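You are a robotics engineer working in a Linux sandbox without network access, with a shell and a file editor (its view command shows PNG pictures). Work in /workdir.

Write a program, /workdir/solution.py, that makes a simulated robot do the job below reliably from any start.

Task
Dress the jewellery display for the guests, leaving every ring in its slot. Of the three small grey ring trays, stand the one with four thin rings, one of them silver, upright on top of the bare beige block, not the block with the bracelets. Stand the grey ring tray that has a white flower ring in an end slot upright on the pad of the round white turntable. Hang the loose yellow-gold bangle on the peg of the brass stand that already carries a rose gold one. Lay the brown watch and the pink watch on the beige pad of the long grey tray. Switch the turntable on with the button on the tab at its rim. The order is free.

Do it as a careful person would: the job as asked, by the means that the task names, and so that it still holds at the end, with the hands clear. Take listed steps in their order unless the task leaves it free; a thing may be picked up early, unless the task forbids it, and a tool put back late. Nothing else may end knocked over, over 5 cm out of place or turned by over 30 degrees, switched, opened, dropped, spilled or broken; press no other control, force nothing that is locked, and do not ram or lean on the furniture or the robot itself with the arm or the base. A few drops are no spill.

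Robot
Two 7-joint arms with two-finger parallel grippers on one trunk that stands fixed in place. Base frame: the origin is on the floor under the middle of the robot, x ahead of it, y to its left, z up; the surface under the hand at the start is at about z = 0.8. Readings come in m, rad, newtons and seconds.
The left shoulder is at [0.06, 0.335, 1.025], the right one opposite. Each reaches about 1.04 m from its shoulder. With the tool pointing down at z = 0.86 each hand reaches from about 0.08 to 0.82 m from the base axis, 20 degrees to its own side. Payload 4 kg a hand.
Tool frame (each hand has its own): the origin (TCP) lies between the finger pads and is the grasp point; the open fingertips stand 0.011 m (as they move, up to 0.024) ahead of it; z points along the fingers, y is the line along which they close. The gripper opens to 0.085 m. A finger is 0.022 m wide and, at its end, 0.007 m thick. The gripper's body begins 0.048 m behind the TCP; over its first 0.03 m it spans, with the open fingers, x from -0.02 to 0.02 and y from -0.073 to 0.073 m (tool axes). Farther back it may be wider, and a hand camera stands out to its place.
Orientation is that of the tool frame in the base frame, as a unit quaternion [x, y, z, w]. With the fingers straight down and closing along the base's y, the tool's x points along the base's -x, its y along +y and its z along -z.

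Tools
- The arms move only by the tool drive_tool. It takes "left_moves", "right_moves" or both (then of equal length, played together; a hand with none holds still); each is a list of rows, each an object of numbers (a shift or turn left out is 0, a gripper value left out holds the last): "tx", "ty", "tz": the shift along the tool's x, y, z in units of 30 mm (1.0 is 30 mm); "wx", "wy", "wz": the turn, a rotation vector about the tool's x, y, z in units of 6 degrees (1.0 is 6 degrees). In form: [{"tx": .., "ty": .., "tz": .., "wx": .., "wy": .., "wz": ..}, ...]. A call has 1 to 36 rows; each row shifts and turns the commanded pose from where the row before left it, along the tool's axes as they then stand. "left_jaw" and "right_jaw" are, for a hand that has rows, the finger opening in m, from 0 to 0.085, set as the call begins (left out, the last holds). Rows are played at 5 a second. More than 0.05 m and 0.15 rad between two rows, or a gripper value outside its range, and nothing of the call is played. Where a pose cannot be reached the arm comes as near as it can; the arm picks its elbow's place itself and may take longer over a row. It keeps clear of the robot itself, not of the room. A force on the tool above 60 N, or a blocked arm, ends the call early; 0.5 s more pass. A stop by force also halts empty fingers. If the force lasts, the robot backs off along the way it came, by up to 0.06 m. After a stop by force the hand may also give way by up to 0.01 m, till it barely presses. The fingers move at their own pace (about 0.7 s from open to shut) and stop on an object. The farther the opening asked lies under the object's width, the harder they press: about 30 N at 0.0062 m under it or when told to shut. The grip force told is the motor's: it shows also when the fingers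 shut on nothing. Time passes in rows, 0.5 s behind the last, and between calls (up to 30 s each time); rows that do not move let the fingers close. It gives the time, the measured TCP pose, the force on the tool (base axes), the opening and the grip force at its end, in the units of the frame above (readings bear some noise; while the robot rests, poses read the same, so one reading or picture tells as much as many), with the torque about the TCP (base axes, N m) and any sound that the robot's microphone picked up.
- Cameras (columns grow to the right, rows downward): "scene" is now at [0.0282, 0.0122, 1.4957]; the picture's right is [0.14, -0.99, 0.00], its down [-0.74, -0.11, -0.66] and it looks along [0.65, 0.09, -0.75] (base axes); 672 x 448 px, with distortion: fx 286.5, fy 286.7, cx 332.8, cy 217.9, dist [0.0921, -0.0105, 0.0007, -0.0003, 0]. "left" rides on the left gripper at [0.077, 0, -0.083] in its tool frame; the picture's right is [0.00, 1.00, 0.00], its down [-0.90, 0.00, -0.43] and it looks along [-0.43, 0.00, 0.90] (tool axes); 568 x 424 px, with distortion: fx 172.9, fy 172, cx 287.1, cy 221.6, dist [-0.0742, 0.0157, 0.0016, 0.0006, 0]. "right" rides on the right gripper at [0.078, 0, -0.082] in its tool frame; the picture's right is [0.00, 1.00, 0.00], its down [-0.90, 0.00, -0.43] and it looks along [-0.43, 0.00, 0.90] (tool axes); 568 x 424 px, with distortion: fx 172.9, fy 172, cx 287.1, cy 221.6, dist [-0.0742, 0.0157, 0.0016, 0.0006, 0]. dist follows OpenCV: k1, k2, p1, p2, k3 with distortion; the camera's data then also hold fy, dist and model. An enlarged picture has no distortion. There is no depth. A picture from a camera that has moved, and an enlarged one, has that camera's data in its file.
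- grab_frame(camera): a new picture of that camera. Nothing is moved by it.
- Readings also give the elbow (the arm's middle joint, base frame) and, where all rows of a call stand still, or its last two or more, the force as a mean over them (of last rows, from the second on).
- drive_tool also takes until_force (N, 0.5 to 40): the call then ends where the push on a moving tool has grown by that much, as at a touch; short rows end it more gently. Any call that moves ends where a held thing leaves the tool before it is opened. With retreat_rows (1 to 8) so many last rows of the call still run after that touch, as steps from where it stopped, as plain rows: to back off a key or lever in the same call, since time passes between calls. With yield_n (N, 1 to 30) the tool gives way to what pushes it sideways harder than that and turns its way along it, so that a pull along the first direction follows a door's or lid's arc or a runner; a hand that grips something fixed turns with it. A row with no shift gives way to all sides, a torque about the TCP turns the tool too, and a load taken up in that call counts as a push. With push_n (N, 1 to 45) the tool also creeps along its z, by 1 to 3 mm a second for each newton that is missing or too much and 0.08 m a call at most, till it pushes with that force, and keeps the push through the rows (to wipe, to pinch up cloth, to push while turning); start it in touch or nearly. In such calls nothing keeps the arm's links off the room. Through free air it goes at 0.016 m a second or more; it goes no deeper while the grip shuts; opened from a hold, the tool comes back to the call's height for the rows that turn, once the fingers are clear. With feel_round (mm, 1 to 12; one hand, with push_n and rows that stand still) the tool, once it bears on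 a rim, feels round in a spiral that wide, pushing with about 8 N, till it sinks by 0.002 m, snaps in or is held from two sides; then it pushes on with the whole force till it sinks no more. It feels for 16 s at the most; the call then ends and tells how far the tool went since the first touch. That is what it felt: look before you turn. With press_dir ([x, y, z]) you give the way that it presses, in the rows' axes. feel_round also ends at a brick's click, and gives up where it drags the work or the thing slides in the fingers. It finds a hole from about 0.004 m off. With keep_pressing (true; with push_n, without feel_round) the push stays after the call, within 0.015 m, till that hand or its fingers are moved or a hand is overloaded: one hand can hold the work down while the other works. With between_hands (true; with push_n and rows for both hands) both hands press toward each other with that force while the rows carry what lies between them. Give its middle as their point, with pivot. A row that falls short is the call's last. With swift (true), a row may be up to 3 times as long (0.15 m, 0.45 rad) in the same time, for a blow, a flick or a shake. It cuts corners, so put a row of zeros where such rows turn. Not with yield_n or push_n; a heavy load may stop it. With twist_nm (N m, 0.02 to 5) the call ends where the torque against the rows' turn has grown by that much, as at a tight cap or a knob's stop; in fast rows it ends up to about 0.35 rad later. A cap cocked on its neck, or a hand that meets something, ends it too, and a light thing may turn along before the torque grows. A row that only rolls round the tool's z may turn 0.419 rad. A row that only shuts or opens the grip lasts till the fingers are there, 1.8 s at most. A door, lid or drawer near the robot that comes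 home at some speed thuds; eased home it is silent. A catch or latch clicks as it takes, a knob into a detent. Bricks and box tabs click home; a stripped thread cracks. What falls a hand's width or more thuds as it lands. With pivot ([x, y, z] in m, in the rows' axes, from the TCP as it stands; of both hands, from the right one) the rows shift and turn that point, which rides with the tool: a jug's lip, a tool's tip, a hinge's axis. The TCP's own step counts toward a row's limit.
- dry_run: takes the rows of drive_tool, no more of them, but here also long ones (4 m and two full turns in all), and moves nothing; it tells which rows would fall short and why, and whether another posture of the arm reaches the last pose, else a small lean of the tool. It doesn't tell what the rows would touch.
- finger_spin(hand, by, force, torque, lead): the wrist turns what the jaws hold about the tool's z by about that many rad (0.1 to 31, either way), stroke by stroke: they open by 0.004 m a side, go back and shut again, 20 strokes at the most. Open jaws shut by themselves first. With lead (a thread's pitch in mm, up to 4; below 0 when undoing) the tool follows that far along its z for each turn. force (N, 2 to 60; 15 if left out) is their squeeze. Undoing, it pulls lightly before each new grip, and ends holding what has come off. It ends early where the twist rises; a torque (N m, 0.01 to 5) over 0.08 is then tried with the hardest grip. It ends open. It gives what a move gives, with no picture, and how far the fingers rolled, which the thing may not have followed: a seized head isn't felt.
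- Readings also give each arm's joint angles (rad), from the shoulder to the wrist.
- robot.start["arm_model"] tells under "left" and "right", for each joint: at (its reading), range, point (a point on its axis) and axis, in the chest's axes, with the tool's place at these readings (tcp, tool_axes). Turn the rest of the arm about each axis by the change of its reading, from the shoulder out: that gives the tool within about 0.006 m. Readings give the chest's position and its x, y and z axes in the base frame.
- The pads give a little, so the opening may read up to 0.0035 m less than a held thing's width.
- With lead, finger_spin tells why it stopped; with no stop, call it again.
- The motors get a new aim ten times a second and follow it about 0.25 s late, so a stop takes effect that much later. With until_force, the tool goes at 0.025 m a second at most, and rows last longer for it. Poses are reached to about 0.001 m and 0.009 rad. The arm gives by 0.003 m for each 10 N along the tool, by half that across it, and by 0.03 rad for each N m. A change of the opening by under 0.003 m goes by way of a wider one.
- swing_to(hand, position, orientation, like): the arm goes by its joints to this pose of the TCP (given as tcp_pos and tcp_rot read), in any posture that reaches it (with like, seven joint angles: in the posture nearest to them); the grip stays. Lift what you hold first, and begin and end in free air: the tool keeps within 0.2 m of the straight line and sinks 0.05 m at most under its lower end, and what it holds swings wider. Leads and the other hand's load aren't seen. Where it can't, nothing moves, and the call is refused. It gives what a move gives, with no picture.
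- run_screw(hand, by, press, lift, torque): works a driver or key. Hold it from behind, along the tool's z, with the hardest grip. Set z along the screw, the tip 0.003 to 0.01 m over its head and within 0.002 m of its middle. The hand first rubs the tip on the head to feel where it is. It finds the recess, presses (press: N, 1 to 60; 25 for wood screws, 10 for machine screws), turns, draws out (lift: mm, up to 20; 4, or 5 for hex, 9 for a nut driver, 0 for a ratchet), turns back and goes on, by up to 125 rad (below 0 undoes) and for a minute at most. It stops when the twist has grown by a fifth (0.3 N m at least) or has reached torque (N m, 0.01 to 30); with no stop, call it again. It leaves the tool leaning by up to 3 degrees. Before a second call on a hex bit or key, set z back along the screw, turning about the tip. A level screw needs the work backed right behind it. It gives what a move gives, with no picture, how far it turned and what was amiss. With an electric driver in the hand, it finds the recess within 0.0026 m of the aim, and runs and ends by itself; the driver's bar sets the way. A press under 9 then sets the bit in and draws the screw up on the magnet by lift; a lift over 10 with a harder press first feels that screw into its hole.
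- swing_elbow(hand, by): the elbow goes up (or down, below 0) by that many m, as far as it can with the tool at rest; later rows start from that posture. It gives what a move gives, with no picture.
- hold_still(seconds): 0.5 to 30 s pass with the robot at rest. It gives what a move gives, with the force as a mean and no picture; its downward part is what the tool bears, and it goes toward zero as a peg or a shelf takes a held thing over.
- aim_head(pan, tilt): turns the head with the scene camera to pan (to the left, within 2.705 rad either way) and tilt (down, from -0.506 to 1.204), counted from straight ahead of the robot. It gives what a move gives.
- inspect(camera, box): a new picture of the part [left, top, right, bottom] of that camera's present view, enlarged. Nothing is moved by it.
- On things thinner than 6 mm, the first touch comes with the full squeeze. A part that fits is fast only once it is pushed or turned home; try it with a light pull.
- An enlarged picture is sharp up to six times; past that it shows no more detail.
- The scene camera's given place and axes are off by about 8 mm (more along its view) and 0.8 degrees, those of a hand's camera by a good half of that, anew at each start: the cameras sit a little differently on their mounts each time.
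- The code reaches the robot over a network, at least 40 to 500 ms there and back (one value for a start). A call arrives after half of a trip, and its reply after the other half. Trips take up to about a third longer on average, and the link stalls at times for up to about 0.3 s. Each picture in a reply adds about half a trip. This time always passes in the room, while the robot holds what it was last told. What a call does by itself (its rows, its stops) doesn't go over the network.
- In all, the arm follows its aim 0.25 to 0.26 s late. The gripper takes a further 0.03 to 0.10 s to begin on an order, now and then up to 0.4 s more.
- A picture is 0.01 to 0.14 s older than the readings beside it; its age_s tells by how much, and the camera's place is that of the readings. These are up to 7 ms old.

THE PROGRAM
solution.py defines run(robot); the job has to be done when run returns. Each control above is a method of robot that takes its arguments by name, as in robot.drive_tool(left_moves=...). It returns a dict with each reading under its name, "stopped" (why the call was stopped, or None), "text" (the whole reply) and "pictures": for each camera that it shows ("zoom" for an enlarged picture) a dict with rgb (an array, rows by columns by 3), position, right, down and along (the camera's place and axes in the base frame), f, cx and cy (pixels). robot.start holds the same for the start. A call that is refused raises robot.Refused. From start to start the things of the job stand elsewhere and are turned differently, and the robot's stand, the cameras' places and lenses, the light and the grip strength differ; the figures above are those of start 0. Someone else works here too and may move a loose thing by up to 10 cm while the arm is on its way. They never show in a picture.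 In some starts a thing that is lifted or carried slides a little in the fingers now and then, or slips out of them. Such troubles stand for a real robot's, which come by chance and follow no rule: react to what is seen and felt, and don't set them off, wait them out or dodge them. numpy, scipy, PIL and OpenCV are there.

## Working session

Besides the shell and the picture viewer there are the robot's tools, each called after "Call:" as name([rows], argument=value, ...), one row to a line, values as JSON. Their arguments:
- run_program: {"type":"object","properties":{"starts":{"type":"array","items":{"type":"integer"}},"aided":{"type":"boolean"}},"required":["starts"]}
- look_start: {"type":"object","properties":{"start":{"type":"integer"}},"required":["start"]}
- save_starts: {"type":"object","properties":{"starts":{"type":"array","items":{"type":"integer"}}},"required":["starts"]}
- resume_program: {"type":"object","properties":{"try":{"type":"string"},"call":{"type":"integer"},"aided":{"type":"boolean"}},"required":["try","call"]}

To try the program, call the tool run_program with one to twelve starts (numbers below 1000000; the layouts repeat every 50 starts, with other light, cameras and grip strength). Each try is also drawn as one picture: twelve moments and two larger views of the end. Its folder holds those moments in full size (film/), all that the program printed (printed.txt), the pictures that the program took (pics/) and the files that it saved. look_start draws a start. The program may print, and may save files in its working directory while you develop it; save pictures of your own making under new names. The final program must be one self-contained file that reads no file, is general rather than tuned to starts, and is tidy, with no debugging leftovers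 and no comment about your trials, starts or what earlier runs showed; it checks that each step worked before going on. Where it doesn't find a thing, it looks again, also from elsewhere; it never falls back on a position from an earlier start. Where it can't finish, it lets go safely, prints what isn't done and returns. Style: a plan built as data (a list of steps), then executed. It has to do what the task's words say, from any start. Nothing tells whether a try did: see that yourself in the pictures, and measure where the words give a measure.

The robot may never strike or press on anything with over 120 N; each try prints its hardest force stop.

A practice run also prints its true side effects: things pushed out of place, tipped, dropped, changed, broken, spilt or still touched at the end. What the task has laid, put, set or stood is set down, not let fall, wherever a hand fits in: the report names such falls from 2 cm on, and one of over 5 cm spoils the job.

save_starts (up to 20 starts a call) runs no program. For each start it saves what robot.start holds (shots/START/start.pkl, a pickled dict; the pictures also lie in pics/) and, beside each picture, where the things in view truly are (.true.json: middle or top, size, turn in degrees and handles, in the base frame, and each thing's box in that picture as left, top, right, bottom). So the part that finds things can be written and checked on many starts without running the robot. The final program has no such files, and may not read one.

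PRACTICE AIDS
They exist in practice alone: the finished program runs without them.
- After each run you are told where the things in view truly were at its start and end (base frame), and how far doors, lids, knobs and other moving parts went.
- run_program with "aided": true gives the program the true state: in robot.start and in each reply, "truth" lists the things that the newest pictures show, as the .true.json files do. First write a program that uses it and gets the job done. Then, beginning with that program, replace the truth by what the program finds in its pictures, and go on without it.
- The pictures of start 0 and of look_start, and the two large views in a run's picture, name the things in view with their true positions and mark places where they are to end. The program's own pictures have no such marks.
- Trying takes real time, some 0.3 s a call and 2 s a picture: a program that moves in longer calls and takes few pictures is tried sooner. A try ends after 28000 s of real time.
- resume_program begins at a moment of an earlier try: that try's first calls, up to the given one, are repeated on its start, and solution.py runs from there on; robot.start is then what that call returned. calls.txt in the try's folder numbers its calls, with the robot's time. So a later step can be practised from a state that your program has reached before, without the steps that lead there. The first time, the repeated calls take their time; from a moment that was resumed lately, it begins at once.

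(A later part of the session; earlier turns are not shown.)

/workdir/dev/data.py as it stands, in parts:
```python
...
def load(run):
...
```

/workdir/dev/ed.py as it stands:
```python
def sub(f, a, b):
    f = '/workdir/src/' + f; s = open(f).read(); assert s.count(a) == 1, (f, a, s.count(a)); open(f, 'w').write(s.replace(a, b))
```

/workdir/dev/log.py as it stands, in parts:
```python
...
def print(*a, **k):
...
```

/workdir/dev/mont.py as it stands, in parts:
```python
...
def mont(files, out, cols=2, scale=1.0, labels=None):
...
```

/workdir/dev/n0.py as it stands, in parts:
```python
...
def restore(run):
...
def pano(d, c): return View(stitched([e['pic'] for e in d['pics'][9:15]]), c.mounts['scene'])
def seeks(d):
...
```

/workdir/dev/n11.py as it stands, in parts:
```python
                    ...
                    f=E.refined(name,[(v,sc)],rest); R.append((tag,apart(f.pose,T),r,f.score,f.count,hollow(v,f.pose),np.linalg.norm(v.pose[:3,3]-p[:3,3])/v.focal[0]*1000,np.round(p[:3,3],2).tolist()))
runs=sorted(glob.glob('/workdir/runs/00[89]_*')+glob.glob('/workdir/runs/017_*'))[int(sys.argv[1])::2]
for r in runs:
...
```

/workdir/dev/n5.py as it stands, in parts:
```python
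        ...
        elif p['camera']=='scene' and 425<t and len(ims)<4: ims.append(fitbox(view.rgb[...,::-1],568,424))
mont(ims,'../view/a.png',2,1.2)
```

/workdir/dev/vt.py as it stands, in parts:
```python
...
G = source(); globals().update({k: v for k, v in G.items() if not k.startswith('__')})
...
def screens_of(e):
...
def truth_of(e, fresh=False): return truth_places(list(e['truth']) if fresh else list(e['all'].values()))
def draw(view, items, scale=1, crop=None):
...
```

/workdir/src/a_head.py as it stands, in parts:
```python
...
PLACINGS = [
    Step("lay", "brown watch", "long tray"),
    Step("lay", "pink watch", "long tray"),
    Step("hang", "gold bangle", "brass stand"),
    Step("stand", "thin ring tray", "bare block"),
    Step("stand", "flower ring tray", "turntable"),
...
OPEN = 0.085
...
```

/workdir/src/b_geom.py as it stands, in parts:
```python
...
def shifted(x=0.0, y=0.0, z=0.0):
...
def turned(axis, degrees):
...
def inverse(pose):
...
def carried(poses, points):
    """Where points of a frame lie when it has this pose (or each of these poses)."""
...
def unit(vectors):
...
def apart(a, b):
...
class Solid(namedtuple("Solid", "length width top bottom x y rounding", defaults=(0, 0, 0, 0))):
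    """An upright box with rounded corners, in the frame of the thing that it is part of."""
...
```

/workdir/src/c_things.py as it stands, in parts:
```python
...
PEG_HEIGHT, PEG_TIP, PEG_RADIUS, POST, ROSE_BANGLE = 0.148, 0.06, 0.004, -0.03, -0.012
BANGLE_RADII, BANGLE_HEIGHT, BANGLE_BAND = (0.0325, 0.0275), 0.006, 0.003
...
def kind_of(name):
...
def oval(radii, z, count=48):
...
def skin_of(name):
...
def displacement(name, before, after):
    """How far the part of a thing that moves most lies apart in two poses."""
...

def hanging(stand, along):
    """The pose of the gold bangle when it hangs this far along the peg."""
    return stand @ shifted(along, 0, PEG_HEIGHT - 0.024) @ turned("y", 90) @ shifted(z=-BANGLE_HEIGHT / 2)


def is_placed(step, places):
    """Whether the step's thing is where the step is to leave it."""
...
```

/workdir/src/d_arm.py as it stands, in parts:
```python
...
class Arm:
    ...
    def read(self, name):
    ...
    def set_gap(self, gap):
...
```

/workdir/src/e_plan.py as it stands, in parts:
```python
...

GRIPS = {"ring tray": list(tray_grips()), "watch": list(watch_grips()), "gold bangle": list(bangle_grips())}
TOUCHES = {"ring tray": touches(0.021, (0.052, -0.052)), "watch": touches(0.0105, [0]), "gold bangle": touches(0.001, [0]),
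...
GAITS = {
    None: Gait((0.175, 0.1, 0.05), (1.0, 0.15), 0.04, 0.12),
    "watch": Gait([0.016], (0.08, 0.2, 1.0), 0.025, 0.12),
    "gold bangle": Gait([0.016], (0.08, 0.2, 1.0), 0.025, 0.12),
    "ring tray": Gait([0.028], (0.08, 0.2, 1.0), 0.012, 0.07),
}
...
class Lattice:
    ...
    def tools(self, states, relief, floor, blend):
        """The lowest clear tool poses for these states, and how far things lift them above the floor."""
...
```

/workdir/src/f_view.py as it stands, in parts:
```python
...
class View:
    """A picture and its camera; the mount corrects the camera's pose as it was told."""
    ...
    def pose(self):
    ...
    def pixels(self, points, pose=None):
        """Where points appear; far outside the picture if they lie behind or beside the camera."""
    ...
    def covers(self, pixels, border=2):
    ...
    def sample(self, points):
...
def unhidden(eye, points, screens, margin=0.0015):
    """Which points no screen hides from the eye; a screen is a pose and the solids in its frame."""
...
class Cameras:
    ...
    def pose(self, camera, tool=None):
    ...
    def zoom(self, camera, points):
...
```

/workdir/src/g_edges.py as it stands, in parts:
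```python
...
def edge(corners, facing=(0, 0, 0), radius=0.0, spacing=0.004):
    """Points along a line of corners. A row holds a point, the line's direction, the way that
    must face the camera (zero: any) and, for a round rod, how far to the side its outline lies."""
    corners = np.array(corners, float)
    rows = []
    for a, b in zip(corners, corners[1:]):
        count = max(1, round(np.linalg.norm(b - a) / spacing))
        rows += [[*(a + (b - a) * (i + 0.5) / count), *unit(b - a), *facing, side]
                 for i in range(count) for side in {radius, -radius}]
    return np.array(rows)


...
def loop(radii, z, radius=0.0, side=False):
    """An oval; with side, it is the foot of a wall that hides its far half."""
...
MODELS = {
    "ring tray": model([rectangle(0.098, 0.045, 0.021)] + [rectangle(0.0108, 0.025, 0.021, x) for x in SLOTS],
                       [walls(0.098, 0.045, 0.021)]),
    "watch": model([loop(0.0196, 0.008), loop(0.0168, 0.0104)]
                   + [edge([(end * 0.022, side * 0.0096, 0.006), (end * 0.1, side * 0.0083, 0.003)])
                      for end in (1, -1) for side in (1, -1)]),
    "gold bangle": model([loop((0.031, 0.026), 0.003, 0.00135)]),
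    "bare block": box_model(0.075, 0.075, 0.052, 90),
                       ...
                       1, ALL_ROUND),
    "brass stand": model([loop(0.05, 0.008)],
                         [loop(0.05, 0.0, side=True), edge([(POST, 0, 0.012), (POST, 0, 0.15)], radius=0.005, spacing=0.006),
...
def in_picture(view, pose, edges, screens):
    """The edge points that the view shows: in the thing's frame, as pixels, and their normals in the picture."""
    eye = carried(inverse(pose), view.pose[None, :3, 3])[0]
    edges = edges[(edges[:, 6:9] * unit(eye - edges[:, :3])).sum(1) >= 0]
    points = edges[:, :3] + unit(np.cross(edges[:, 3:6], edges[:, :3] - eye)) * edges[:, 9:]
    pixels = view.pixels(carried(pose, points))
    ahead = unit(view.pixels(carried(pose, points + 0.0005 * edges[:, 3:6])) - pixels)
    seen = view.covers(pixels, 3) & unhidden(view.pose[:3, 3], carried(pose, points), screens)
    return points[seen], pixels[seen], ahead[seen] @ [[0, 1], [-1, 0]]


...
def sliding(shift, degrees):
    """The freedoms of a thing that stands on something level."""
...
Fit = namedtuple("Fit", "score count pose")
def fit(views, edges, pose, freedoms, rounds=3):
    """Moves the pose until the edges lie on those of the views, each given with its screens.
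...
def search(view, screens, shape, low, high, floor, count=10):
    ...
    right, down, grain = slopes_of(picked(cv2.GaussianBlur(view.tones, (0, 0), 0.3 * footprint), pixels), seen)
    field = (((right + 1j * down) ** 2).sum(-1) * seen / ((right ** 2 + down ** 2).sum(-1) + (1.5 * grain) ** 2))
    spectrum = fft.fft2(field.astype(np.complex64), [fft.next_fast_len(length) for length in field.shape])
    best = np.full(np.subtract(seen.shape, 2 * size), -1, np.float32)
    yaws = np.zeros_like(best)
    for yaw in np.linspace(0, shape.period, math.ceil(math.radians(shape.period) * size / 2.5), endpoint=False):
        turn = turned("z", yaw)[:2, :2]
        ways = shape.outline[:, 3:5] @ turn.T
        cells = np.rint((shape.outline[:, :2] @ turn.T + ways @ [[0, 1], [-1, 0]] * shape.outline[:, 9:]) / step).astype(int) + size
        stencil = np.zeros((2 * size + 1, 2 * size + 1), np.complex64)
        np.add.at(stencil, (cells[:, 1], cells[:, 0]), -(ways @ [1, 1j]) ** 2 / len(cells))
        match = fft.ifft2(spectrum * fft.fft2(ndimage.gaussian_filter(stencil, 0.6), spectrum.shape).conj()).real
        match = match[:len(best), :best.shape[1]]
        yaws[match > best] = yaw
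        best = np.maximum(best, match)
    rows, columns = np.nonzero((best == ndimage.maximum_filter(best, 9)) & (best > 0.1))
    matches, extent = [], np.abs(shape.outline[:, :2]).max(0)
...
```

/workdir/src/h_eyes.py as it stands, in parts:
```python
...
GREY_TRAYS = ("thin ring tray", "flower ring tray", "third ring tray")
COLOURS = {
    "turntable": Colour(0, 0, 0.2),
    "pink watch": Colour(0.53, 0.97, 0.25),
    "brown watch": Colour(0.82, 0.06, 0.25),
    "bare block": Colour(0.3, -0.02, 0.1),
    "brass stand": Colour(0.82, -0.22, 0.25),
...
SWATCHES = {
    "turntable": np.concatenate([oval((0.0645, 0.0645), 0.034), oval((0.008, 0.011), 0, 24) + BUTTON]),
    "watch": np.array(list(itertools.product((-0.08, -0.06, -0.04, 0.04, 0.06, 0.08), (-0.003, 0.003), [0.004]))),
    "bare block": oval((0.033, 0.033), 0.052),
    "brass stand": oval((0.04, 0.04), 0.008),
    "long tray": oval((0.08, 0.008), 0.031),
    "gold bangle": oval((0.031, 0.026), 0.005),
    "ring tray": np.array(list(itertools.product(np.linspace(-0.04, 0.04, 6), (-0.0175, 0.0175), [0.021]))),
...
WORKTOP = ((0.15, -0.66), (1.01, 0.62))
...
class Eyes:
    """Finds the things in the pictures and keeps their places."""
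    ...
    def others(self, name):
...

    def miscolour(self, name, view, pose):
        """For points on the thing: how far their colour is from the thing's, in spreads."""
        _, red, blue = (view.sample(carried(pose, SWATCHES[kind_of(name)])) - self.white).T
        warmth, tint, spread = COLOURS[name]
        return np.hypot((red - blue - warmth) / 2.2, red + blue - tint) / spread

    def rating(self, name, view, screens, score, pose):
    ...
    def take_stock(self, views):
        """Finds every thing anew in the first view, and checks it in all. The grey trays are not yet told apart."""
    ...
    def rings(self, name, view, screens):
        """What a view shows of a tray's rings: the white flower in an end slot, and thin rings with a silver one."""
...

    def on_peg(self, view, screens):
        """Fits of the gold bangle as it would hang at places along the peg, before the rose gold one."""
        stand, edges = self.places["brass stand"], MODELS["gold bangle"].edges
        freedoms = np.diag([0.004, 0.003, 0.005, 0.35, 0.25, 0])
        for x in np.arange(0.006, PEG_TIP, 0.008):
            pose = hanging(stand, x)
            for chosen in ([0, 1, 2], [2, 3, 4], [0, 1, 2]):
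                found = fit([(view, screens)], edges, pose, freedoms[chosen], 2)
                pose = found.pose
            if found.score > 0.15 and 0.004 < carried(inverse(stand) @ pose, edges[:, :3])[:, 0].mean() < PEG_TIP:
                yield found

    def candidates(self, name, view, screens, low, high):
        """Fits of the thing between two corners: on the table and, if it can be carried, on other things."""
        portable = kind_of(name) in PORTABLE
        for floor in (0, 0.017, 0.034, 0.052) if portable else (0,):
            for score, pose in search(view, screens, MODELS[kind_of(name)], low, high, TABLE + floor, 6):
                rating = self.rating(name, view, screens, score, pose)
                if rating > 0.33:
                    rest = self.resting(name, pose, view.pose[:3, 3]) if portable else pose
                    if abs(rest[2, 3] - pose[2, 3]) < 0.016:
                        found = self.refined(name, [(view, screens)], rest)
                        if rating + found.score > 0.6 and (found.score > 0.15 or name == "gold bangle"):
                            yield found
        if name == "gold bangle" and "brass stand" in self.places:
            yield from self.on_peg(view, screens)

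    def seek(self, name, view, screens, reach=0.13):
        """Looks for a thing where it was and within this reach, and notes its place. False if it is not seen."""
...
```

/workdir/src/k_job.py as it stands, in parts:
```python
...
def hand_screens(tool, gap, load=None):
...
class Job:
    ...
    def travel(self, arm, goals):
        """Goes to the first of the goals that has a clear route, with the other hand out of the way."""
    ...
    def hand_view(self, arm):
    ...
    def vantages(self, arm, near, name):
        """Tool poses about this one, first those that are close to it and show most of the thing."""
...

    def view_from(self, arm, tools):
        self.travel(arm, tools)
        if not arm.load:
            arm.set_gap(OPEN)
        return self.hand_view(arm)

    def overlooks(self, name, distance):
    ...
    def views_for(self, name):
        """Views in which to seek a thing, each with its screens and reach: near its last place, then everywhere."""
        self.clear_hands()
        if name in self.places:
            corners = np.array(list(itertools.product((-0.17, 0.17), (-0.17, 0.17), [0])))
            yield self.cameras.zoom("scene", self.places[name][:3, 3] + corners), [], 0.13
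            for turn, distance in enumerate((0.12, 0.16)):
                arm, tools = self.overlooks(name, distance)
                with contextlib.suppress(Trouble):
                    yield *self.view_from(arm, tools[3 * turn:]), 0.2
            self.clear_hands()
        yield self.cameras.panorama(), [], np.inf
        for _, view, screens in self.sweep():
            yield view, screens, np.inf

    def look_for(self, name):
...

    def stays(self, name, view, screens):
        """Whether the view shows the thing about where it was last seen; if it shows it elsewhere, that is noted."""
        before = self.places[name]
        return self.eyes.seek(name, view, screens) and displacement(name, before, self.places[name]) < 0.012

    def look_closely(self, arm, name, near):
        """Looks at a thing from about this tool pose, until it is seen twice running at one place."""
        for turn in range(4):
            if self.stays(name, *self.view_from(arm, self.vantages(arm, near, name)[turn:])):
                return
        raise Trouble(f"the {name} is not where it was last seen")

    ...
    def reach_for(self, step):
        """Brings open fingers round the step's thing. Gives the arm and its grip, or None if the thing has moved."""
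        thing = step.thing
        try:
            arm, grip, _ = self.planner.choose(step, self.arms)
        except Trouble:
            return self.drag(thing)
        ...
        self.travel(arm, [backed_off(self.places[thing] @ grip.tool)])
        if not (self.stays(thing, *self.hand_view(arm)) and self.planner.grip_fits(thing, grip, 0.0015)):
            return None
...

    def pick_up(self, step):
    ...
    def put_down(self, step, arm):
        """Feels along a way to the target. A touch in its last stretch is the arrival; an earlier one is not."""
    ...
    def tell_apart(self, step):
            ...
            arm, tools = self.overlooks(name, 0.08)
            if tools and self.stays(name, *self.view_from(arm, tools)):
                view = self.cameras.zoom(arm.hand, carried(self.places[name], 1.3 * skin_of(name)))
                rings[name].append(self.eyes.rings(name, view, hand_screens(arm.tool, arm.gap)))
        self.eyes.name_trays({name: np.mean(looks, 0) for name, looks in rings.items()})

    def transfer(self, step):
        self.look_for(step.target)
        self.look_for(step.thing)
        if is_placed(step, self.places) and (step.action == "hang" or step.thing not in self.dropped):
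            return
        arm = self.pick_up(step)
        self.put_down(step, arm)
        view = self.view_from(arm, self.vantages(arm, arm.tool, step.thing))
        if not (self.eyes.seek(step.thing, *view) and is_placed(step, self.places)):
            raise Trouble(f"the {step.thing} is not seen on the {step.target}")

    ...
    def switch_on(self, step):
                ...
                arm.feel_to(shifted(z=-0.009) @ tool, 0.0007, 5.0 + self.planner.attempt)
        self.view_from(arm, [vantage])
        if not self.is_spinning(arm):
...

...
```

```bash
cd /workdir/dev; export OMP_NUM_THREADS=1 OPENBLAS_NUM_THREADS=1; cat > n14.py <<'E'
"""n14.py: collects views of the peg with and without the bangle."""
from n0 import *
import glob
S=[]
for r in sorted(glob.glob('/workdir/runs/00[89]_*')+glob.glob('/workdir/runs/017_*')):
    d,c,E=restore(r.split('/')[-1]); n=m=0
    for e,p,v,sc in seeks(d):
        T=truth_of(p).get('gold bangle'); st=e['places'].get('brass stand')
        if e['name'] not in('gold bangle','brass stand') or st is None or e['reach']>1 or not v.covers(v.pixels(hanging(st,0.03)[None,:3,3]),10)[0]: continue
        on=T[2,3]>0.9 and apart(T,hanging(st,0.03))<0.04 and e['name']=='gold bangle'
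        if (on and n<3) or (T[2,3]<0.81 and m<4):
            n+=on; m+=not on; S.append((r[-11:],p['camera'],p['pic'],e['mounts'][p['camera']],e['screens'],T,st,on,e['white']))
pickle.dump(S,open('/tmp/pegs.pkl','wb')); print(len(S),sum(s[7] for s in S))
ims=[]
for run,cam,pic,mount,sc,T,st,on,w in [s for s in S if s[7] and s[1]=='scene'][:16]+[s for s in S if s[7] and s[1]!='scene'][::3][:8]:
    v=View(pic,mount); m=v.pixels(hanging(st,0.02)[None,:3,3])[0]; h=0.055*v.focal[0]/np.linalg.norm(v.pose[:3,3]-st[:3,3]-(0,0,0.12))
    im=cv2.resize(cv2.getRectSubPix(v.rgb[...,::-1].copy(),(int(2*h),int(2*h)),tuple(m.astype(float))),(200,200),interpolation=cv2.INTER_CUBIC); cv2.putText(im,run[-9:],(2,12),0,0.4,(255,0,0)); ims.append(im)
mont(ims,'../view/a.png',8)
E
python3 n14.py
```

```text
74 39
```

View /workdir/view/a.png

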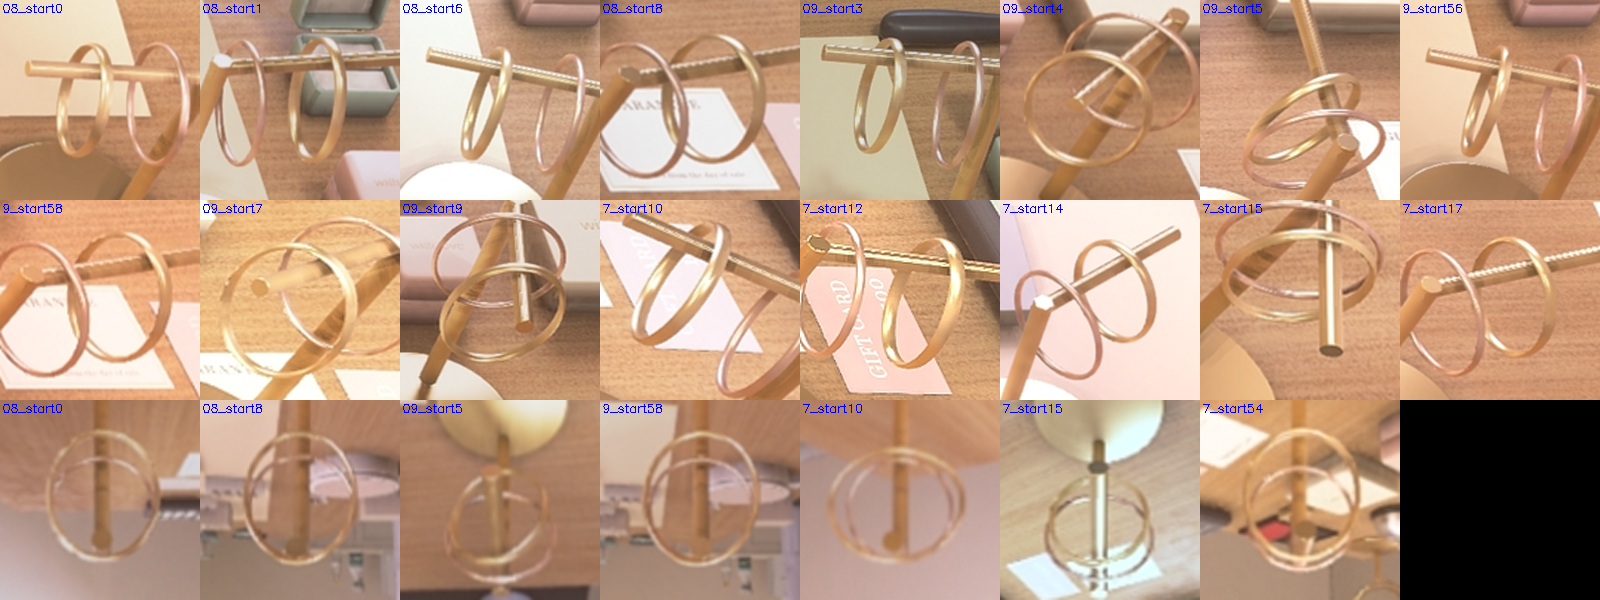

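```bash
cd /workdir/dev; export OMP_NUM_THREADS=1 OPENBLAS_NUM_THREADS=1; cat > n15.py <<'E'
from n0 import *
S=pickle.load(open('/tmp/pegs.pkl','rb')); TALL=[1.0]
def in_picture(view, pose, edges, screens):
    eye = carried(inverse(pose), view.pose[None, :3, 3])[0]
    edges = edges[(edges[:, 6:9] * unit(eye - edges[:, :3])).sum(1) >= 0]
    n=unit(np.cross(edges[:, 3:6], edges[:, :3] - eye))
    points = edges[:, :3] + n * np.linalg.norm(n*(1,1,TALL[0]),axis=1,keepdims=True) * edges[:, 9:]
    pixels = view.pixels(carried(pose, points))
    ahead = unit(view.pixels(carried(pose, points + 0.0005 * edges[:, 3:6])) - pixels)
    seen = view.covers(pixels, 3) & unhidden(view.pose[:3, 3], carried(pose, points), screens)
    return points[seen], pixels[seen], ahead[seen] @ [[0, 1], [-1, 0]]
G['in_picture']=in_picture
def on_peg(view,screens,stand,edges,rolls):
    freedoms = np.diag([0.004, 0.003, 0.005, 0.35, 0.25, 0.4]); out=[]
    for x,roll in itertools.product(np.arange(0.006, PEG_TIP, 0.008),rolls):
        a=math.radians(roll); drop=math.hypot(0.0295*math.cos(a),0.0245*math.sin(a))-0.004
        base=stand@shifted(x,0,PEG_HEIGHT-drop)@turned('y',90); pose=base@shifted(z=-0.003)
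        e=edges.copy(); R=turned('z',roll)[:3,:3]; e[:,:3]=e[:,:3]@R.T; e[:,3:6]=e[:,3:6]@R.T
        for chosen in ([0, 1, 2], [2, 3, 4], [0, 1, 5]):
            found = fit([(view, screens)], e, pose, freedoms[chosen], 2); pose = found.pose
        if 0.004 < carried(inverse(stand) @ pose, e[:, :3])[:, 0].mean() < PEG_TIP and found.count>20: out.append(found)
    return max(out,key=lambda f:f.score) if out else Fit(0,0,np.eye(4))
for r,tall,rolls in [eval(a) for a in sys.argv[1:]]:
    TALL[0]=tall; edges=loop((0.031,0.026),0.003,r/1000); R=[]
    for run,cam,pic,mount,sc,T,st,on,w in S:
        v=View(pic,mount); sc=[(a,[Solid(*x) for x in b]) for a,b in sc]; f=on_peg(v,sc,st,edges,rolls); mid=np.array([[0,0,0.003]])
        R.append((on,cam=='scene',f.score,1000*np.linalg.norm(carried(f.pose,mid)-T[:3,3]-(0,0,0.003))))
    R=np.array(R); print(r,tall,rolls)
    for s in (1,0):
        a,b=R[(R[:,0]==1)&(R[:,1]==s)],R[(R[:,0]==0)&(R[:,1]==s)]
        print('  scene' if s else '  hand ','on',np.sort(a[:,2])[:5].round(2),np.median(a[:,2]).round(2),'err',np.percentile(a[:,3],[50,90]).round(1),'off',len(b),np.sort(b[:,2])[-4:].round(2),flush=True)
E
(timeout 570 python3 n15.py "(1.5,1,[0])" "(1.5,2,[0,45,90,135])"  > /tmp/o0 &) ; timeout 570 python3 n15.py "(1.5,2,[0])" "(1.35,2,[0,60,120])"; sleep 20; cat /tmp/o0
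```

```text
1.5 2 [0]
  scene on [0.11 0.15 0.16 0.19 0.2 ] 0.26 err [3.7 7. ] off 30 [0.07 0.07 0.07 0.07]
  hand  on [0.15 0.16 0.19 0.2  0.2 ] 0.25 err [3.9 8.6] off 5 [0.08 0.09 0.15 0.16]
1.35 2 [0, 60, 120]
  scene on [0.19 0.22 0.23 0.24 0.24] 0.28 err [4.6 7.4] off 30 [0.08 0.09 0.09 0.1 ]
  hand  on [0.16 0.18 0.2  0.2  0.23] 0.25 err [3.6 8.1] off 5 [0.15 0.18 0.19 0.2 ]
1.5 1 [0]
  scene on [0.15 0.17 0.18 0.18 0.18] 0.19 err [3.9 7.6] off 30 [0.08 0.08 0.1  0.11]
  hand  on [0.12 0.15 0.16 0.18 0.19] 0.24 err [4.3 8.5] off 5 [0.08 0.15 0.22 0.25]
```

```bash
cd /workdir/dev; export OMP_NUM_THREADS=1 OPENBLAS_NUM_THREADS=1; cat /tmp/o0 | tail -3; python3 - <<'E'
from ed import sub
sub('g_edges.py','''    """Points along a line of corners. A row holds a point, the line's direction, the way that
    must face the camera (zero: any) and, for a round rod, how far to the side its outline lies."""''','''    """Points along a line of corners. A row holds a point, the line's direction, the way that must face
    the camera (zero: any) and, for one outline of a rod, the rod's signed radii along the three axes."""''')
sub('g_edges.py','''*facing, side]
                 for i in range(count) for side in {radius, -radius}]''','''*facing, *np.broadcast_to(radius, 3) * side]
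                 for i in range(count) for side in ((1, -1) if radius else (0,))]''')
sub('g_edges.py','''    points = edges[:, :3] + unit(np.cross(edges[:, 3:6], edges[:, :3] - eye)) * edges[:, 9:]
''','''    aside = unit(np.cross(edges[:, 3:6], edges[:, :3] - eye))
    points = edges[:, :3] + edges[:, 9:] * unit(aside * np.abs(edges[:, 9:]))
''')
sub('g_edges.py','shape.outline[:, 9:]) / step','shape.outline[:, 9:10]) / step')
sub('g_edges.py','0.003, 0.00135)]),','0.003, (0.0014, 0.0014, 0.0027))]),')
s=open('n10.py').read().split('\n')
s[2]="M={f'{r} {t}':loop((0.031,0.026),0.003,(r/1000,r/1000,t/1000)) for r,t in ((1.5,1.5),(1.35,1.35),(1.2,2.0),(1.35,2.0),(1.35,2.7),(1.5,2.2),(1.5,3))}"
s[3]=""
open('n10.py','w').write('\n'.join(s))
E
python3 n10.py
```

```text
1.5 2 [0, 45, 90, 135]
  scene on [0.16 0.21 0.22 0.22 0.22] 0.27 err [3.4 6.3] off 30 [0.08 0.08 0.09 0.09]
  hand  on [0.16 0.2  0.2  0.21 0.23] 0.26 err [2.9 5.7] off 5 [0.15 0.16 0.17 0.19]
1.5 1.5 scene 22 score [0.14 0.15 0.2 ] err [1.1 2.5 4.2] yaw [1.2 3.5]
1.5 1.5 hand 66 score [0.   0.16 0.22] err [1.1 1.7 4.4] yaw [2.9 5.2]
1.35 1.35 scene 22 score [0.18 0.19 0.24] err [1.3 2.1 2.4] yaw [0.8 2.4]
1.35 1.35 hand 66 score [0.   0.15 0.21] err [1.  1.7 3.6] yaw [3.2 5.5]
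1.2 2.0 scene 22 score [0.15 0.17 0.23] err [1.1 2.2 2.5] yaw [1.2 2.4]
1.2 2.0 hand 66 score [0.   0.13 0.19] err [1.1 2.2 8.2] yaw [4. 6.]
1.35 2.0 scene 22 score [0.13 0.14 0.2 ] err [1.1 2.4 4.4] yaw [1.6 2.7]
1.35 2.0 hand 66 score [0.   0.15 0.21] err [1.1 1.7 2.9] yaw [3.2 5.3]
1.35 2.7 scene 22 score [0.09 0.12 0.18] err [1.2 5.4 5.6] yaw [0.9 3.6]
1.35 2.7 hand 66 score [0.   0.15 0.22] err [1.1 1.8 2.8] yaw [3.1 5.3]
1.5 2.2 scene 22 score [0.1  0.11 0.15] err [3.1 5.4 5.6] yaw [1.3 3. ]
1.5 2.2 hand 66 score [0.   0.16 0.22] err [1.1 1.8 2.9] yaw [2.6 5.4]
1.5 3 scene 22 score [0.11 0.11 0.14] err [3.9 5.2 5.8] yaw [1.6 5.4]
1.5 3 hand 66 score [0.   0.16 0.22] err [1.2 1.8 5.7] yaw [2.6 5.3]
```

```bash
cd /workdir/dev; export OMP_NUM_THREADS=1 OPENBLAS_NUM_THREADS=1; python3 - <<'E'
from ed import sub
sub('g_edges.py','0.003, (0.0014, 0.0014, 0.0027))]),','0.003, 0.00135)]),')
sub('c_things.py','''def hanging(stand, along):
    """The pose of the gold bangle when it hangs this far along the peg."""
    return stand @ shifted(along, 0, PEG_HEIGHT - 0.024) @ turned("y", 90) @ shifted(z=-BANGLE_HEIGHT / 2)


''','')
s=open('../src/h_eyes.py').read()
a=s.index('    def on_peg('); b=s.index('    def candidates(')
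s=s[:a]+'''    def on_peg(self, view, screens):
        """Fits of the gold bangle as it would hang on the peg, unless the view has it in line with the rose gold one."""
        peg = self.places["brass stand"] @ shifted(z=PEG_HEIGHT)
        if abs(unit((inverse(peg) @ view.pose)[:3, 3])[0]) > 0.87:
            return
        band = loop((0.031, 0.026), BANGLE_HEIGHT / 2, (0.0014, 0.0014, 0.0027))
        freedoms = np.diag([0.004, 0.004, 0.005, 0.3, 0.3, 0.4])
        for x, roll in itertools.product(np.arange(0.006, PEG_TIP, 0.008), (0, 60, 120)):
            pose = peg @ shifted(x, 0, -0.022 if roll else -0.025) @ turned("y", 90) @ turned("z", roll) @ shifted(z=-0.003)
            for chosen in ([0, 1, 2], [2, 3, 4], [0, 1, 5]):
                found = fit([(view, screens)], band, pose, freedoms[chosen], 2)
                pose = found.pose
            if found.score > 0.15 and found.count > 40 and 0.004 < (inverse(peg) @ pose)[0, 3] + 0.003 < PEG_TIP:
                yield found

'''+s[b:]
open('../src/h_eyes.py','w').write(s)
sub('k_job.py','''        view = self.view_from(arm, self.vantages(arm, arm.tool, step.thing))
        if not (self.eyes.seek(step.thing, *view) and is_placed(step, self.places)):''','''        self.look_for(step.thing)
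        if not is_placed(step, self.places):''')
sub('k_job.py','''        arm = self.pick_up(step)
        self.put_down(step, arm)
''','''        self.put_down(step, self.pick_up(step))
''')
E
cat >> vt.py <<'E'
def hanging(stand, along): return stand @ shifted(along, 0, PEG_HEIGHT - 0.024) @ turned("y", 90) @ shifted(z=-BANGLE_HEIGHT / 2)
E
cat > n16.py <<'E'
from n0 import *
import glob,time
S=pickle.load(open('/tmp/pegs.pkl','rb')); R=[]; t0=time.time()
for run,cam,pic,mount,sc,T,st,on,w in S:
    if cam=='scene':
        E=Eyes(None,{'brass stand':st}); f=list(E.on_peg(View(pic,mount),[])); R.append((on,max([x.score for x in f],default=0),all(is_placed(PLACINGS[2],{'brass stand':st,'gold bangle':x.pose}) for x in sorted(f,key=lambda x:-x.score)[:1])))
R=np.array(R); print('on',np.sort(R[R[:,0]==1,1])[:5].round(2),'off',np.sort(R[R[:,0]==0,1])[-3:].round(2),R[:,2].all(),(time.time()-t0)/len(R))
out=[]
for r in sorted(glob.glob('/workdir/runs/017_*')):
    d,c,E=restore(r.split('/')[-1])
    for e in d['pics'][:8]: out+=[round(x.score,2) for x in sorted(E.on_peg(View(e['pic'],c.mounts[e['camera']]),screens_of(e)),key=lambda x:-x.score)[:1]]
print('sweep false',out)
E
python3 n16.py; cat > n17.py <<'E'
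from n0 import *
ims=[]
for run,t in (('017_start17',289),('017_start14',257),('009_start9',325)):
    d,c,E=restore(run)
    e,p,v,sc=[x for x in seeks(d) if abs(x[1]['state']['time']-t)<0.6][0]; name=e['name']; E.places=dict(e['before']); k=E.places[name]; T=truth_of(p)[name]
    f=fit([(v,sc+E.others(name))],MODELS[name].edges,k,sliding(0.005,4)); print(run,'track',round(f.score,2),f.count,round(1000*apart(f.pose,T)))
    C=list(E.candidates(name,v,sc,k[:2,3]-0.13,k[:2,3]+0.13)); print([(round(x.score,2),x.count,round(1000*apart(x.pose,T))) for x in C])
    ims.append(draw(v,[(x.pose,MODELS[name].edges[::3],sc,(0,0,255)) for x in C]))
mont(ims,'../view/a.png',3)
E
python3 n17.py
```

```text
on [0.   0.2  0.2  0.22 0.23] off [0.   0.15 0.17] True 0.8080831060604173
sweep false [0.15, 0.16]
017_start17 track 0.17 86 1
[(0.17, 86, 1)]
017_start14 track 0.15 86 9
[(0.16, 86, 8)]
009_start9 track 0.15 86 1
[(0.14, 86, 8)]
```

View /workdir/view/a.png

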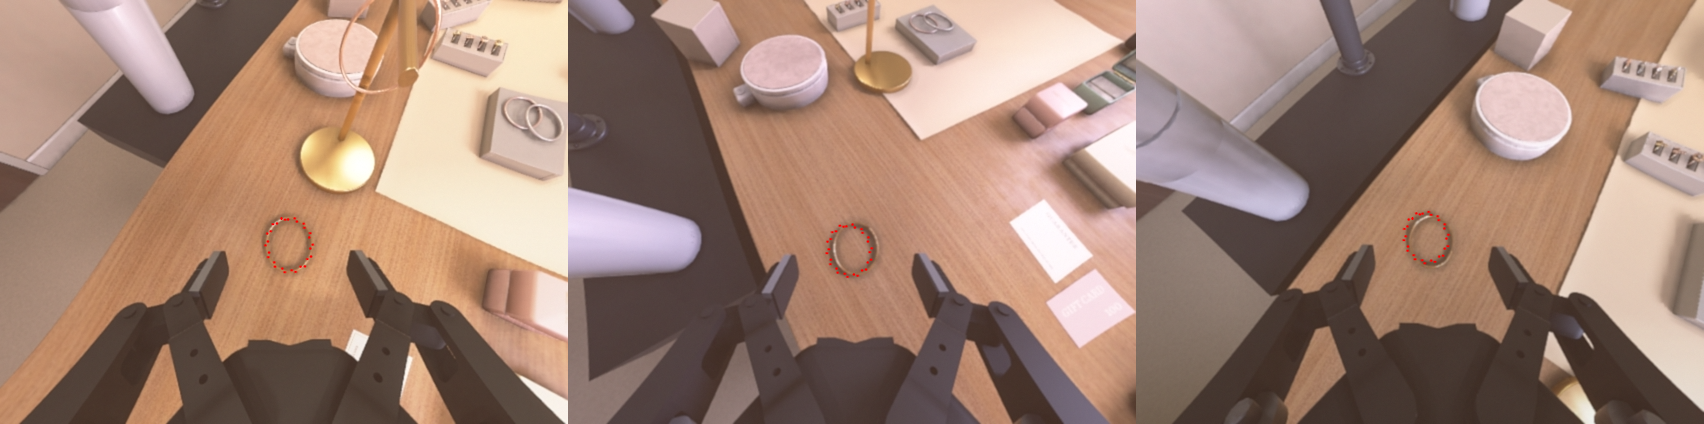

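```bash
cd /workdir/dev; export OMP_NUM_THREADS=1 OPENBLAS_NUM_THREADS=1; python3 - <<'E'
from ed import sub
sub('h_eyes.py','0.004 < (inverse(peg) @ pose)[0, 3] + 0.003 < PEG_TIP','ROSE_BANGLE + 0.006 < (inverse(peg) @ pose)[0, 3] < PEG_TIP')
E
cat > n16.py <<'E'
from n0 import *
S=pickle.load(open('/tmp/pegs.pkl','rb'))
for run,cam,pic,mount,sc,T,st,on,w in S:
    if cam=='scene':
        E=Eyes(None,{'brass stand':st}); v=View(pic,mount); f=sorted(E.on_peg(v,[]),key=lambda x:-x.score)[:1]; peg=inverse(st@shifted(z=PEG_HEIGHT))
        if f:
            p=f[0].pose; _,r,b=(v.sample(carried(p,oval((0.031,0.026),0.003)))-w).T
            print(run,on,round(f[0].score,2),f[0].count,np.round(1000*(peg@p@shifted(z=0.003))[:3,3]),np.round(1000*(peg@T@shifted(z=0.003))[:3,3]) if on else '','w %.2f t %.2f'%(np.median(r-b),np.median(r+b)))
        elif on: print(run,'NONE',unit((peg@v.pose)[:3,3]).round(2),np.round(1000*(peg@T@shifted(z=0.003))[:3,3]))
E
python3 n16.py
```

```text
/008_start0 True 0.28 86 [ 24.  -1. -26.] [ 23.   0. -25.] w 0.82 t -0.18
/008_start1 True 0.22 86 [ 25.  -1. -22.] [ 24.  -1. -24.] w 0.93 t -0.19
/008_start6 True 0.32 86 [ 23.   3. -25.] [ 24.   5. -24.] w 0.85 t -0.21
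/008_start8 True 0.33 86 [ 23.   0. -25.] [ 24.   1. -25.] w 0.84 t -0.15
/009_start3 True 0.31 86 [ 27.  -2. -25.] [ 27.  -1. -23.] w 0.76 t -0.22
/009_start4 False 0.18 86 [ -0.  -0. -15.]  w 0.56 t 0.03
/009_start4 True 0.35 86 [ 22.  -2. -29.] [ 26.  -1. -24.] w 0.92 t -0.20
/009_start5 NONE [-0.6   0.43  0.68] [  5.   1. -26.]
009_start56 True 0.24 86 [ 23.   0. -27.] [ 23.   2. -24.] w 0.72 t -0.18
009_start58 True 0.32 86 [ 25.  -0. -23.] [ 26.   1. -24.] w 0.83 t -0.13
/009_start7 False 0.23 86 [  1.   5. -16.]  w 0.57 t 0.01
/009_start7 True 0.28 86 [ 31.   4. -21.] [ 26.   1. -24.] w 0.81 t -0.19
/009_start9 True 0.29 86 [ 24.   2. -26.] [ 26.   1. -24.] w 1.08 t -0.26
017_start10 True 0.29 86 [ 26.  -3. -23.] [ 27.  -2. -20.] w 0.87 t -0.11
017_start12 True 0.25 86 [ 27.   3. -25.] [ 26.  -2. -24.] w 1.04 t -0.18
017_start14 True 0.46 86 [ 32.   3. -30.] [ 27.   1. -24.] w 0.91 t -0.20
017_start15 False 0.18 56 [ -1.  -5. -17.]  w 0.93 t -0.02
017_start15 True 0.2 86 [ 12.  -3. -17.] [  3.   0. -26.] w 0.86 t -0.18
017_start17 True 0.26 86 [ 26.   2. -27.] [ 25.  -0. -24.] w 1.02 t -0.15
017_start19 True 0.23 86 [ 31.   0. -19.] [ 31.   0. -19.] w 0.75 t -0.13
017_start54 False 0.15 86 [  4.   0. -13.]  w 0.72 t -0.01
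017_start54 True 0.29 86 [ 34.  -0. -20.] [ 29.  -2. -24.] w 0.94 t -0.22
017_start55 True 0.2 86 [ 11.  -3. -29.] [  7.   1. -26.] w 0.75 t -0.15
```

```bash
cd /workdir/dev; export OMP_NUM_THREADS=1 OPENBLAS_NUM_THREADS=1; python3 - <<'E'
from ed import sub
s=open('../src/h_eyes.py').read()
a=s.index('        for x, roll in itertools.product(np.arange(0.006'); b=s.index('    def candidates(')
s=s[:a]+'''        for x, swing, roll in itertools.product(np.arange(0.002, PEG_TIP, 0.008), (0, 25, -25), (0, 60, 120)):
            pose = peg @ shifted(x, 0, -0.024) @ turned("z", swing) @ turned("y", 90) @ turned("z", roll) @ shifted(z=-0.003)
            for chosen in ([0, 1, 2], [2, 3, 4], [0, 1, 5]):
                found = fit([(view, screens)], band, pose, freedoms[chosen], 2)
                pose = found.pose
            is_yellow = np.median(self.hues("gold bangle", view, pose)[1]) < -0.07
            if found.score > 0.16 and found.count > 40 and is_yellow and ROSE_BANGLE < (inverse(peg) @ pose)[0, 3] < PEG_TIP:
                yield found

'''+s[b:]
open('../src/h_eyes.py','w').write(s)
sub('h_eyes.py','''    def miscolour(self, name, view, pose):
        """For points on the thing: how far their colour is from the thing's, in spreads."""
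        _, red, blue = (view.sample(carried(pose, SWATCHES[kind_of(name)])) - self.white).T
        warmth, tint, spread = COLOURS[name]
        return np.hypot((red - blue - warmth) / 2.2, red + blue - tint) / spread
''','''    def hues(self, name, view, pose):
        """The warmth and the tint of points on the thing."""
        _, red, blue = (view.sample(carried(pose, SWATCHES[kind_of(name)])) - self.white).T
        return red - blue, red + blue

    def miscolour(self, name, view, pose):
        """For points on the thing: how far their colour is from the thing's, in spreads."""
        (warmth, tint), own = self.hues(name, view, pose), COLOURS[name]
        return np.hypot((warmth - own.warmth) / 2.2, tint - own.tint) / own.spread
''')
sub('h_eyes.py','''        if abs(unit((inverse(peg) @ view.pose)[:3, 3])[0]) > 0.87:''','''        if abs(unit((inverse(peg) @ view.pose)[:3, 3])[0]) > 0.87 or not view.covers(view.pixels(peg[None, :3, 3])).all():''')
E
time python3 n16.py | grep -E "False|NONE|start5 |t15|t55|t19"
```

```text
/008_start8 NONE [-0.63 -0.46  0.63] [ 24.   1. -25.]
/009_start2 False 0.18 86 [ -7.  -2. -28.]  w 0.84 t -0.03
/009_start2 False 0.2 86 [ -8.  -2. -27.]  w 0.84 t -0.05
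/009_start2 False 0.18 86 [ -5.  -4. -30.]  w 0.81 t -0.02
/009_start5 True 0.18 86 [  5.   2. -26.] [  5.   1. -26.] w 1.04 t -0.19
009_start58 NONE [-0.64 -0.44  0.63] [ 26.   1. -24.]
/009_start7 False 0.24 86 [ -6.   1. -22.]  w 0.60 t -0.01
017_start10 NONE [0.29 0.74 0.6 ] [ 27.  -2. -20.]
017_start14 NONE [-0.6  -0.38  0.71] [ 27.   1. -24.]
017_start15 True 0.27 86 [  5.  -1. -24.] [  3.   0. -26.] w 0.97 t -0.21
017_start17 NONE [-0.58 -0.4   0.71] [ 25.  -0. -24.]
017_start19 True 0.22 86 [ 30.   2. -20.] [ 31.   0. -19.] w 0.77 t -0.13
017_start55 NONE [-0.59  0.42  0.69] [  7.   1. -26.]
real	2m20.432s
user	2m17.687s
sys	0m0.721s
```

```bash
cd /workdir/dev; export OMP_NUM_THREADS=1 OPENBLAS_NUM_THREADS=1; python3 - <<'E'
from ed import sub
sub('h_eyes.py','"gold bangle": oval((0.031, 0.026), 0.005),','"gold bangle": oval((0.031, 0.026), 0.003),')
sub('h_eyes.py','is_yellow and ROSE_BANGLE < (inverse(peg) @ pose)[0, 3] < PEG_TIP:','is_yellow and -0.005 < (inverse(peg) @ pose)[0, 3] < PEG_TIP:')
sub('k_job.py','''    def stays(self, name, view, screens):
        """Whether the view shows the thing about where it was last seen; if it shows it elsewhere, that is noted."""
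        before = self.places[name]
        return self.eyes.seek(name, view, screens) and displacement(name, before, self.places[name]) < 0.012
''','''    def stays(self, arm, name):
        """Whether the hand's camera shows the thing about where it was last seen; if elsewhere, that is noted.

        The bangle's band is so thin that it takes an enlarged picture to tell its place well.
        """
        before = self.places[name]
        view, screens = self.hand_view(arm)
        seen = self.eyes.seek(name, view, screens)
        if name == "gold bangle":
            view = self.cameras.zoom(arm.hand, carried(self.places[name], 2 * skin_of(name)))
            seen = self.eyes.seek(name, view, screens, 0.03) or seen
        return seen and displacement(name, before, self.places[name]) < 0.012
''')
sub('k_job.py','''            if self.stays(name, *self.view_from(arm, self.vantages(arm, near, name)[turn:])):
''','''            self.go_look(arm, self.vantages(arm, near, name)[turn:])
            if self.stays(arm, name):
''')
sub('k_job.py','''    def view_from(self, arm, tools):
        self.travel(arm, tools)
        if not arm.load:
            arm.set_gap(OPEN)
        return self.hand_view(arm)
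''','''    def go_look(self, arm, tools):
        self.travel(arm, tools)
        if not arm.load:
            arm.set_gap(OPEN)
''')
sub('k_job.py','''                    yield *self.view_from(arm, tools[3 * turn:]), 0.2
''','''                    self.go_look(arm, tools[3 * turn:])
                    yield *self.hand_view(arm), 0.2
''')
sub('k_job.py','''        if not (self.stays(thing, *self.hand_view(arm)) and self.planner''','''        if not (self.stays(arm, thing) and self.planner''')
sub('k_job.py','''            if tools and self.stays(name, *self.view_from(arm, tools)):
                view = self.cameras.zoom(arm.hand, carried(self.places[name], 1.3 * skin_of(name)))
                rings[name].append(self.eyes.rings(name, view, hand_screens(arm.tool, arm.gap)))
''','''            with contextlib.suppress(Trouble):
                self.go_look(arm, tools)
                if self.stays(arm, name):
                    view = self.cameras.zoom(arm.hand, carried(self.places[name], 1.3 * skin_of(name)))
                    rings[name].append(self.eyes.rings(name, view, hand_screens(arm.tool, arm.gap)))
''')
sub('k_job.py','''        self.view_from(arm, [vantage])''','''        self.go_look(arm, [vantage])''')
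E
grep -n view_from ../src/*.py; (python3 n16.py | grep -E "False|NONE|start5 |t15|t55|t19" > /tmp/o0 &); cat > n18.py <<'E'
"""n18.py runs: take_stock again with the present code."""
from n0 import *
for r in sys.argv[1:]:
    d,c,E=restore(r); v=pano(d,c); views=[(View(e['pic'],c.mounts[e['camera']]),screens_of(e)) for e in d['pics'][:8]]
    E.take_stock([(v,[]),*views]); P=truth_of(d['pics'][14]); P={**truth_of(d['pics'][-1]),**P}
    grey=[P[k] for k in GREY_TRAYS if k in P]
    err={n:round(1000*(min(apart(p,g) for g in grey) if n in GREY_TRAYS else apart(p,P[n]))) for n,p in E.places.items() if n in P}
    print(r,'missing',[k for k in COLOURS if k not in E.places],{n:e for n,e in err.items() if e>3},flush=True)
E
python3 n18.py 017_start13 017_start10 017_start11 009_start2 017_start19 017_start55; sleep 45; cat /tmp/o0
```

```text
017_start13 missing [] {}
017_start10 missing [] {}
017_start11 missing [] {'gold bangle': 4}
009_start2 missing [] {}
017_start19 missing [] {}
017_start55 missing [] {}
/008_start8 NONE [-0.63 -0.46  0.63] [ 24.   1. -25.]
/009_start5 True 0.18 86 [ 10.  -3. -28.] [  5.   1. -26.] w 0.89 t -0.17
009_start58 NONE [-0.64 -0.44  0.63] [ 26.   1. -24.]
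/009_start7 False 0.19 86 [ -1.   3. -19.]  w 0.79 t -0.05
017_start14 NONE [-0.6  -0.38  0.71] [ 27.   1. -24.]
017_start15 True 0.27 86 [  5.  -1. -24.] [  3.   0. -26.] w 0.97 t -0.21
017_start19 True 0.24 86 [ 30.  -0. -18.] [ 31.   0. -19.] w 0.75 t -0.13
017_start55 True 0.24 86 [  7.   0. -25.] [  7.   1. -26.] w 0.83 t -0.16
```

```bash
cd /workdir/dev; export OMP_NUM_THREADS=1 OPENBLAS_NUM_THREADS=1; sed -i "s/E=Eyes(None,{'brass stand':st}); v=/E=Eyes(None,{'brass stand':st}); E.white=w; v=/" n16.py; python3 n16.py | grep -E "False|NONE|start5 |t15|t55|t19"
grep -n -B12 -A6 "did not close" ../runs/017_start19/trace.txt | cut -c1-150; grep -h BIG ../runs/017_start{54,55,10,12,14,15,17,19}/trace.txt | awk '$1>170' | grep -v "gold bangle" | cut -c1-100
```

```text
/009_start5 True 0.18 86 [ 10.  -3. -28.] [  5.   1. -26.] w 0.89 t -0.17
017_start15 True 0.27 86 [  5.  -1. -24.] [  3.   0. -26.] w 0.97 t -0.21
017_start19 True 0.24 86 [ 30.  -0. -18.] [ 31.   0. -19.] w 0.75 t -0.13
017_start55 True 0.24 86 [  7.   0. -25.] [  7.   1. -26.] w 0.83 t -0.16
51- 294.4 stop call 144 left None [0.6907, 0.2524, 0.8331] [0.3, -0.5, -0.5] 0.0327 stopped in row 4 (left hand): the held thing left the tool; the co
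52- 298.5 let go call 146
53- 298.5 >>> Trouble with 'lay the pink watch': the pink watch has slipped out of the fingers.
54- 306.6 TRUTH moved pink watch [0.695 0.249 0.806] [0.694 0.245 0.806]
55- 306.6 seek long tray scene pic 45 ok [-0.4 -0.2 -0.5] -0
56- 306.6 seek pink watch scene pic 46 ok [-2.5  0.9 -0.5] -6
57- 306.6 choose pink watch left g8 w428 lean 10/11
58- 317.8 seek pink watch left pic 47 ok [-0.6  0.1 -0.5] -0
59- 320.0 seek pink watch left pic 48 ok [-0.6  0.3 -0.5] 0
60- 324.1 seek pink watch left pic 49 ok [-1.2  0.7 -0.5] 0
61- 331.6 seek pink watch left pic 50 ok [-1.3  0.6 -0.5] 0
62- 342.5 let go call 173
63: 342.5 >>> Trouble with 'lay the pink watch': the fingers did not close on the pink watch.
64- 350.5 seek long tray scene pic 51 ok [-0.4 -0.  -0.5] -0
65- 350.5 seek pink watch scene pic 52 ok [-2.1  0.3 -0.5] -5
66- 350.5 choose pink watch left g14 w448 lean 0/4
67- 363.4 seek pink watch left pic 53 ok [-0.6  0.8 -0.5] 0
68- 366.7 seek pink watch left pic 54 ok [-0.5  1.5 -0.5] 1
69- 371.3 seek pink watch left pic 55 ok [ 0.   0.6 -0.5] 0
 186.8 seek long tray left pic 32 ok [ 1.6 -7.6 -0.5] -0 BIG
 170.2 seek long tray left pic 32 ok [ 0.4 -7.3 -0.5] -0 BIG
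 267.6 seek brown watch scene pic 40 MISS [ 61.2 -49.8  30.5] 2 BIG
 259.4 seek pink watch scene pic 40 MISS [68.8 -7.4 32. ] -7 BIG
```

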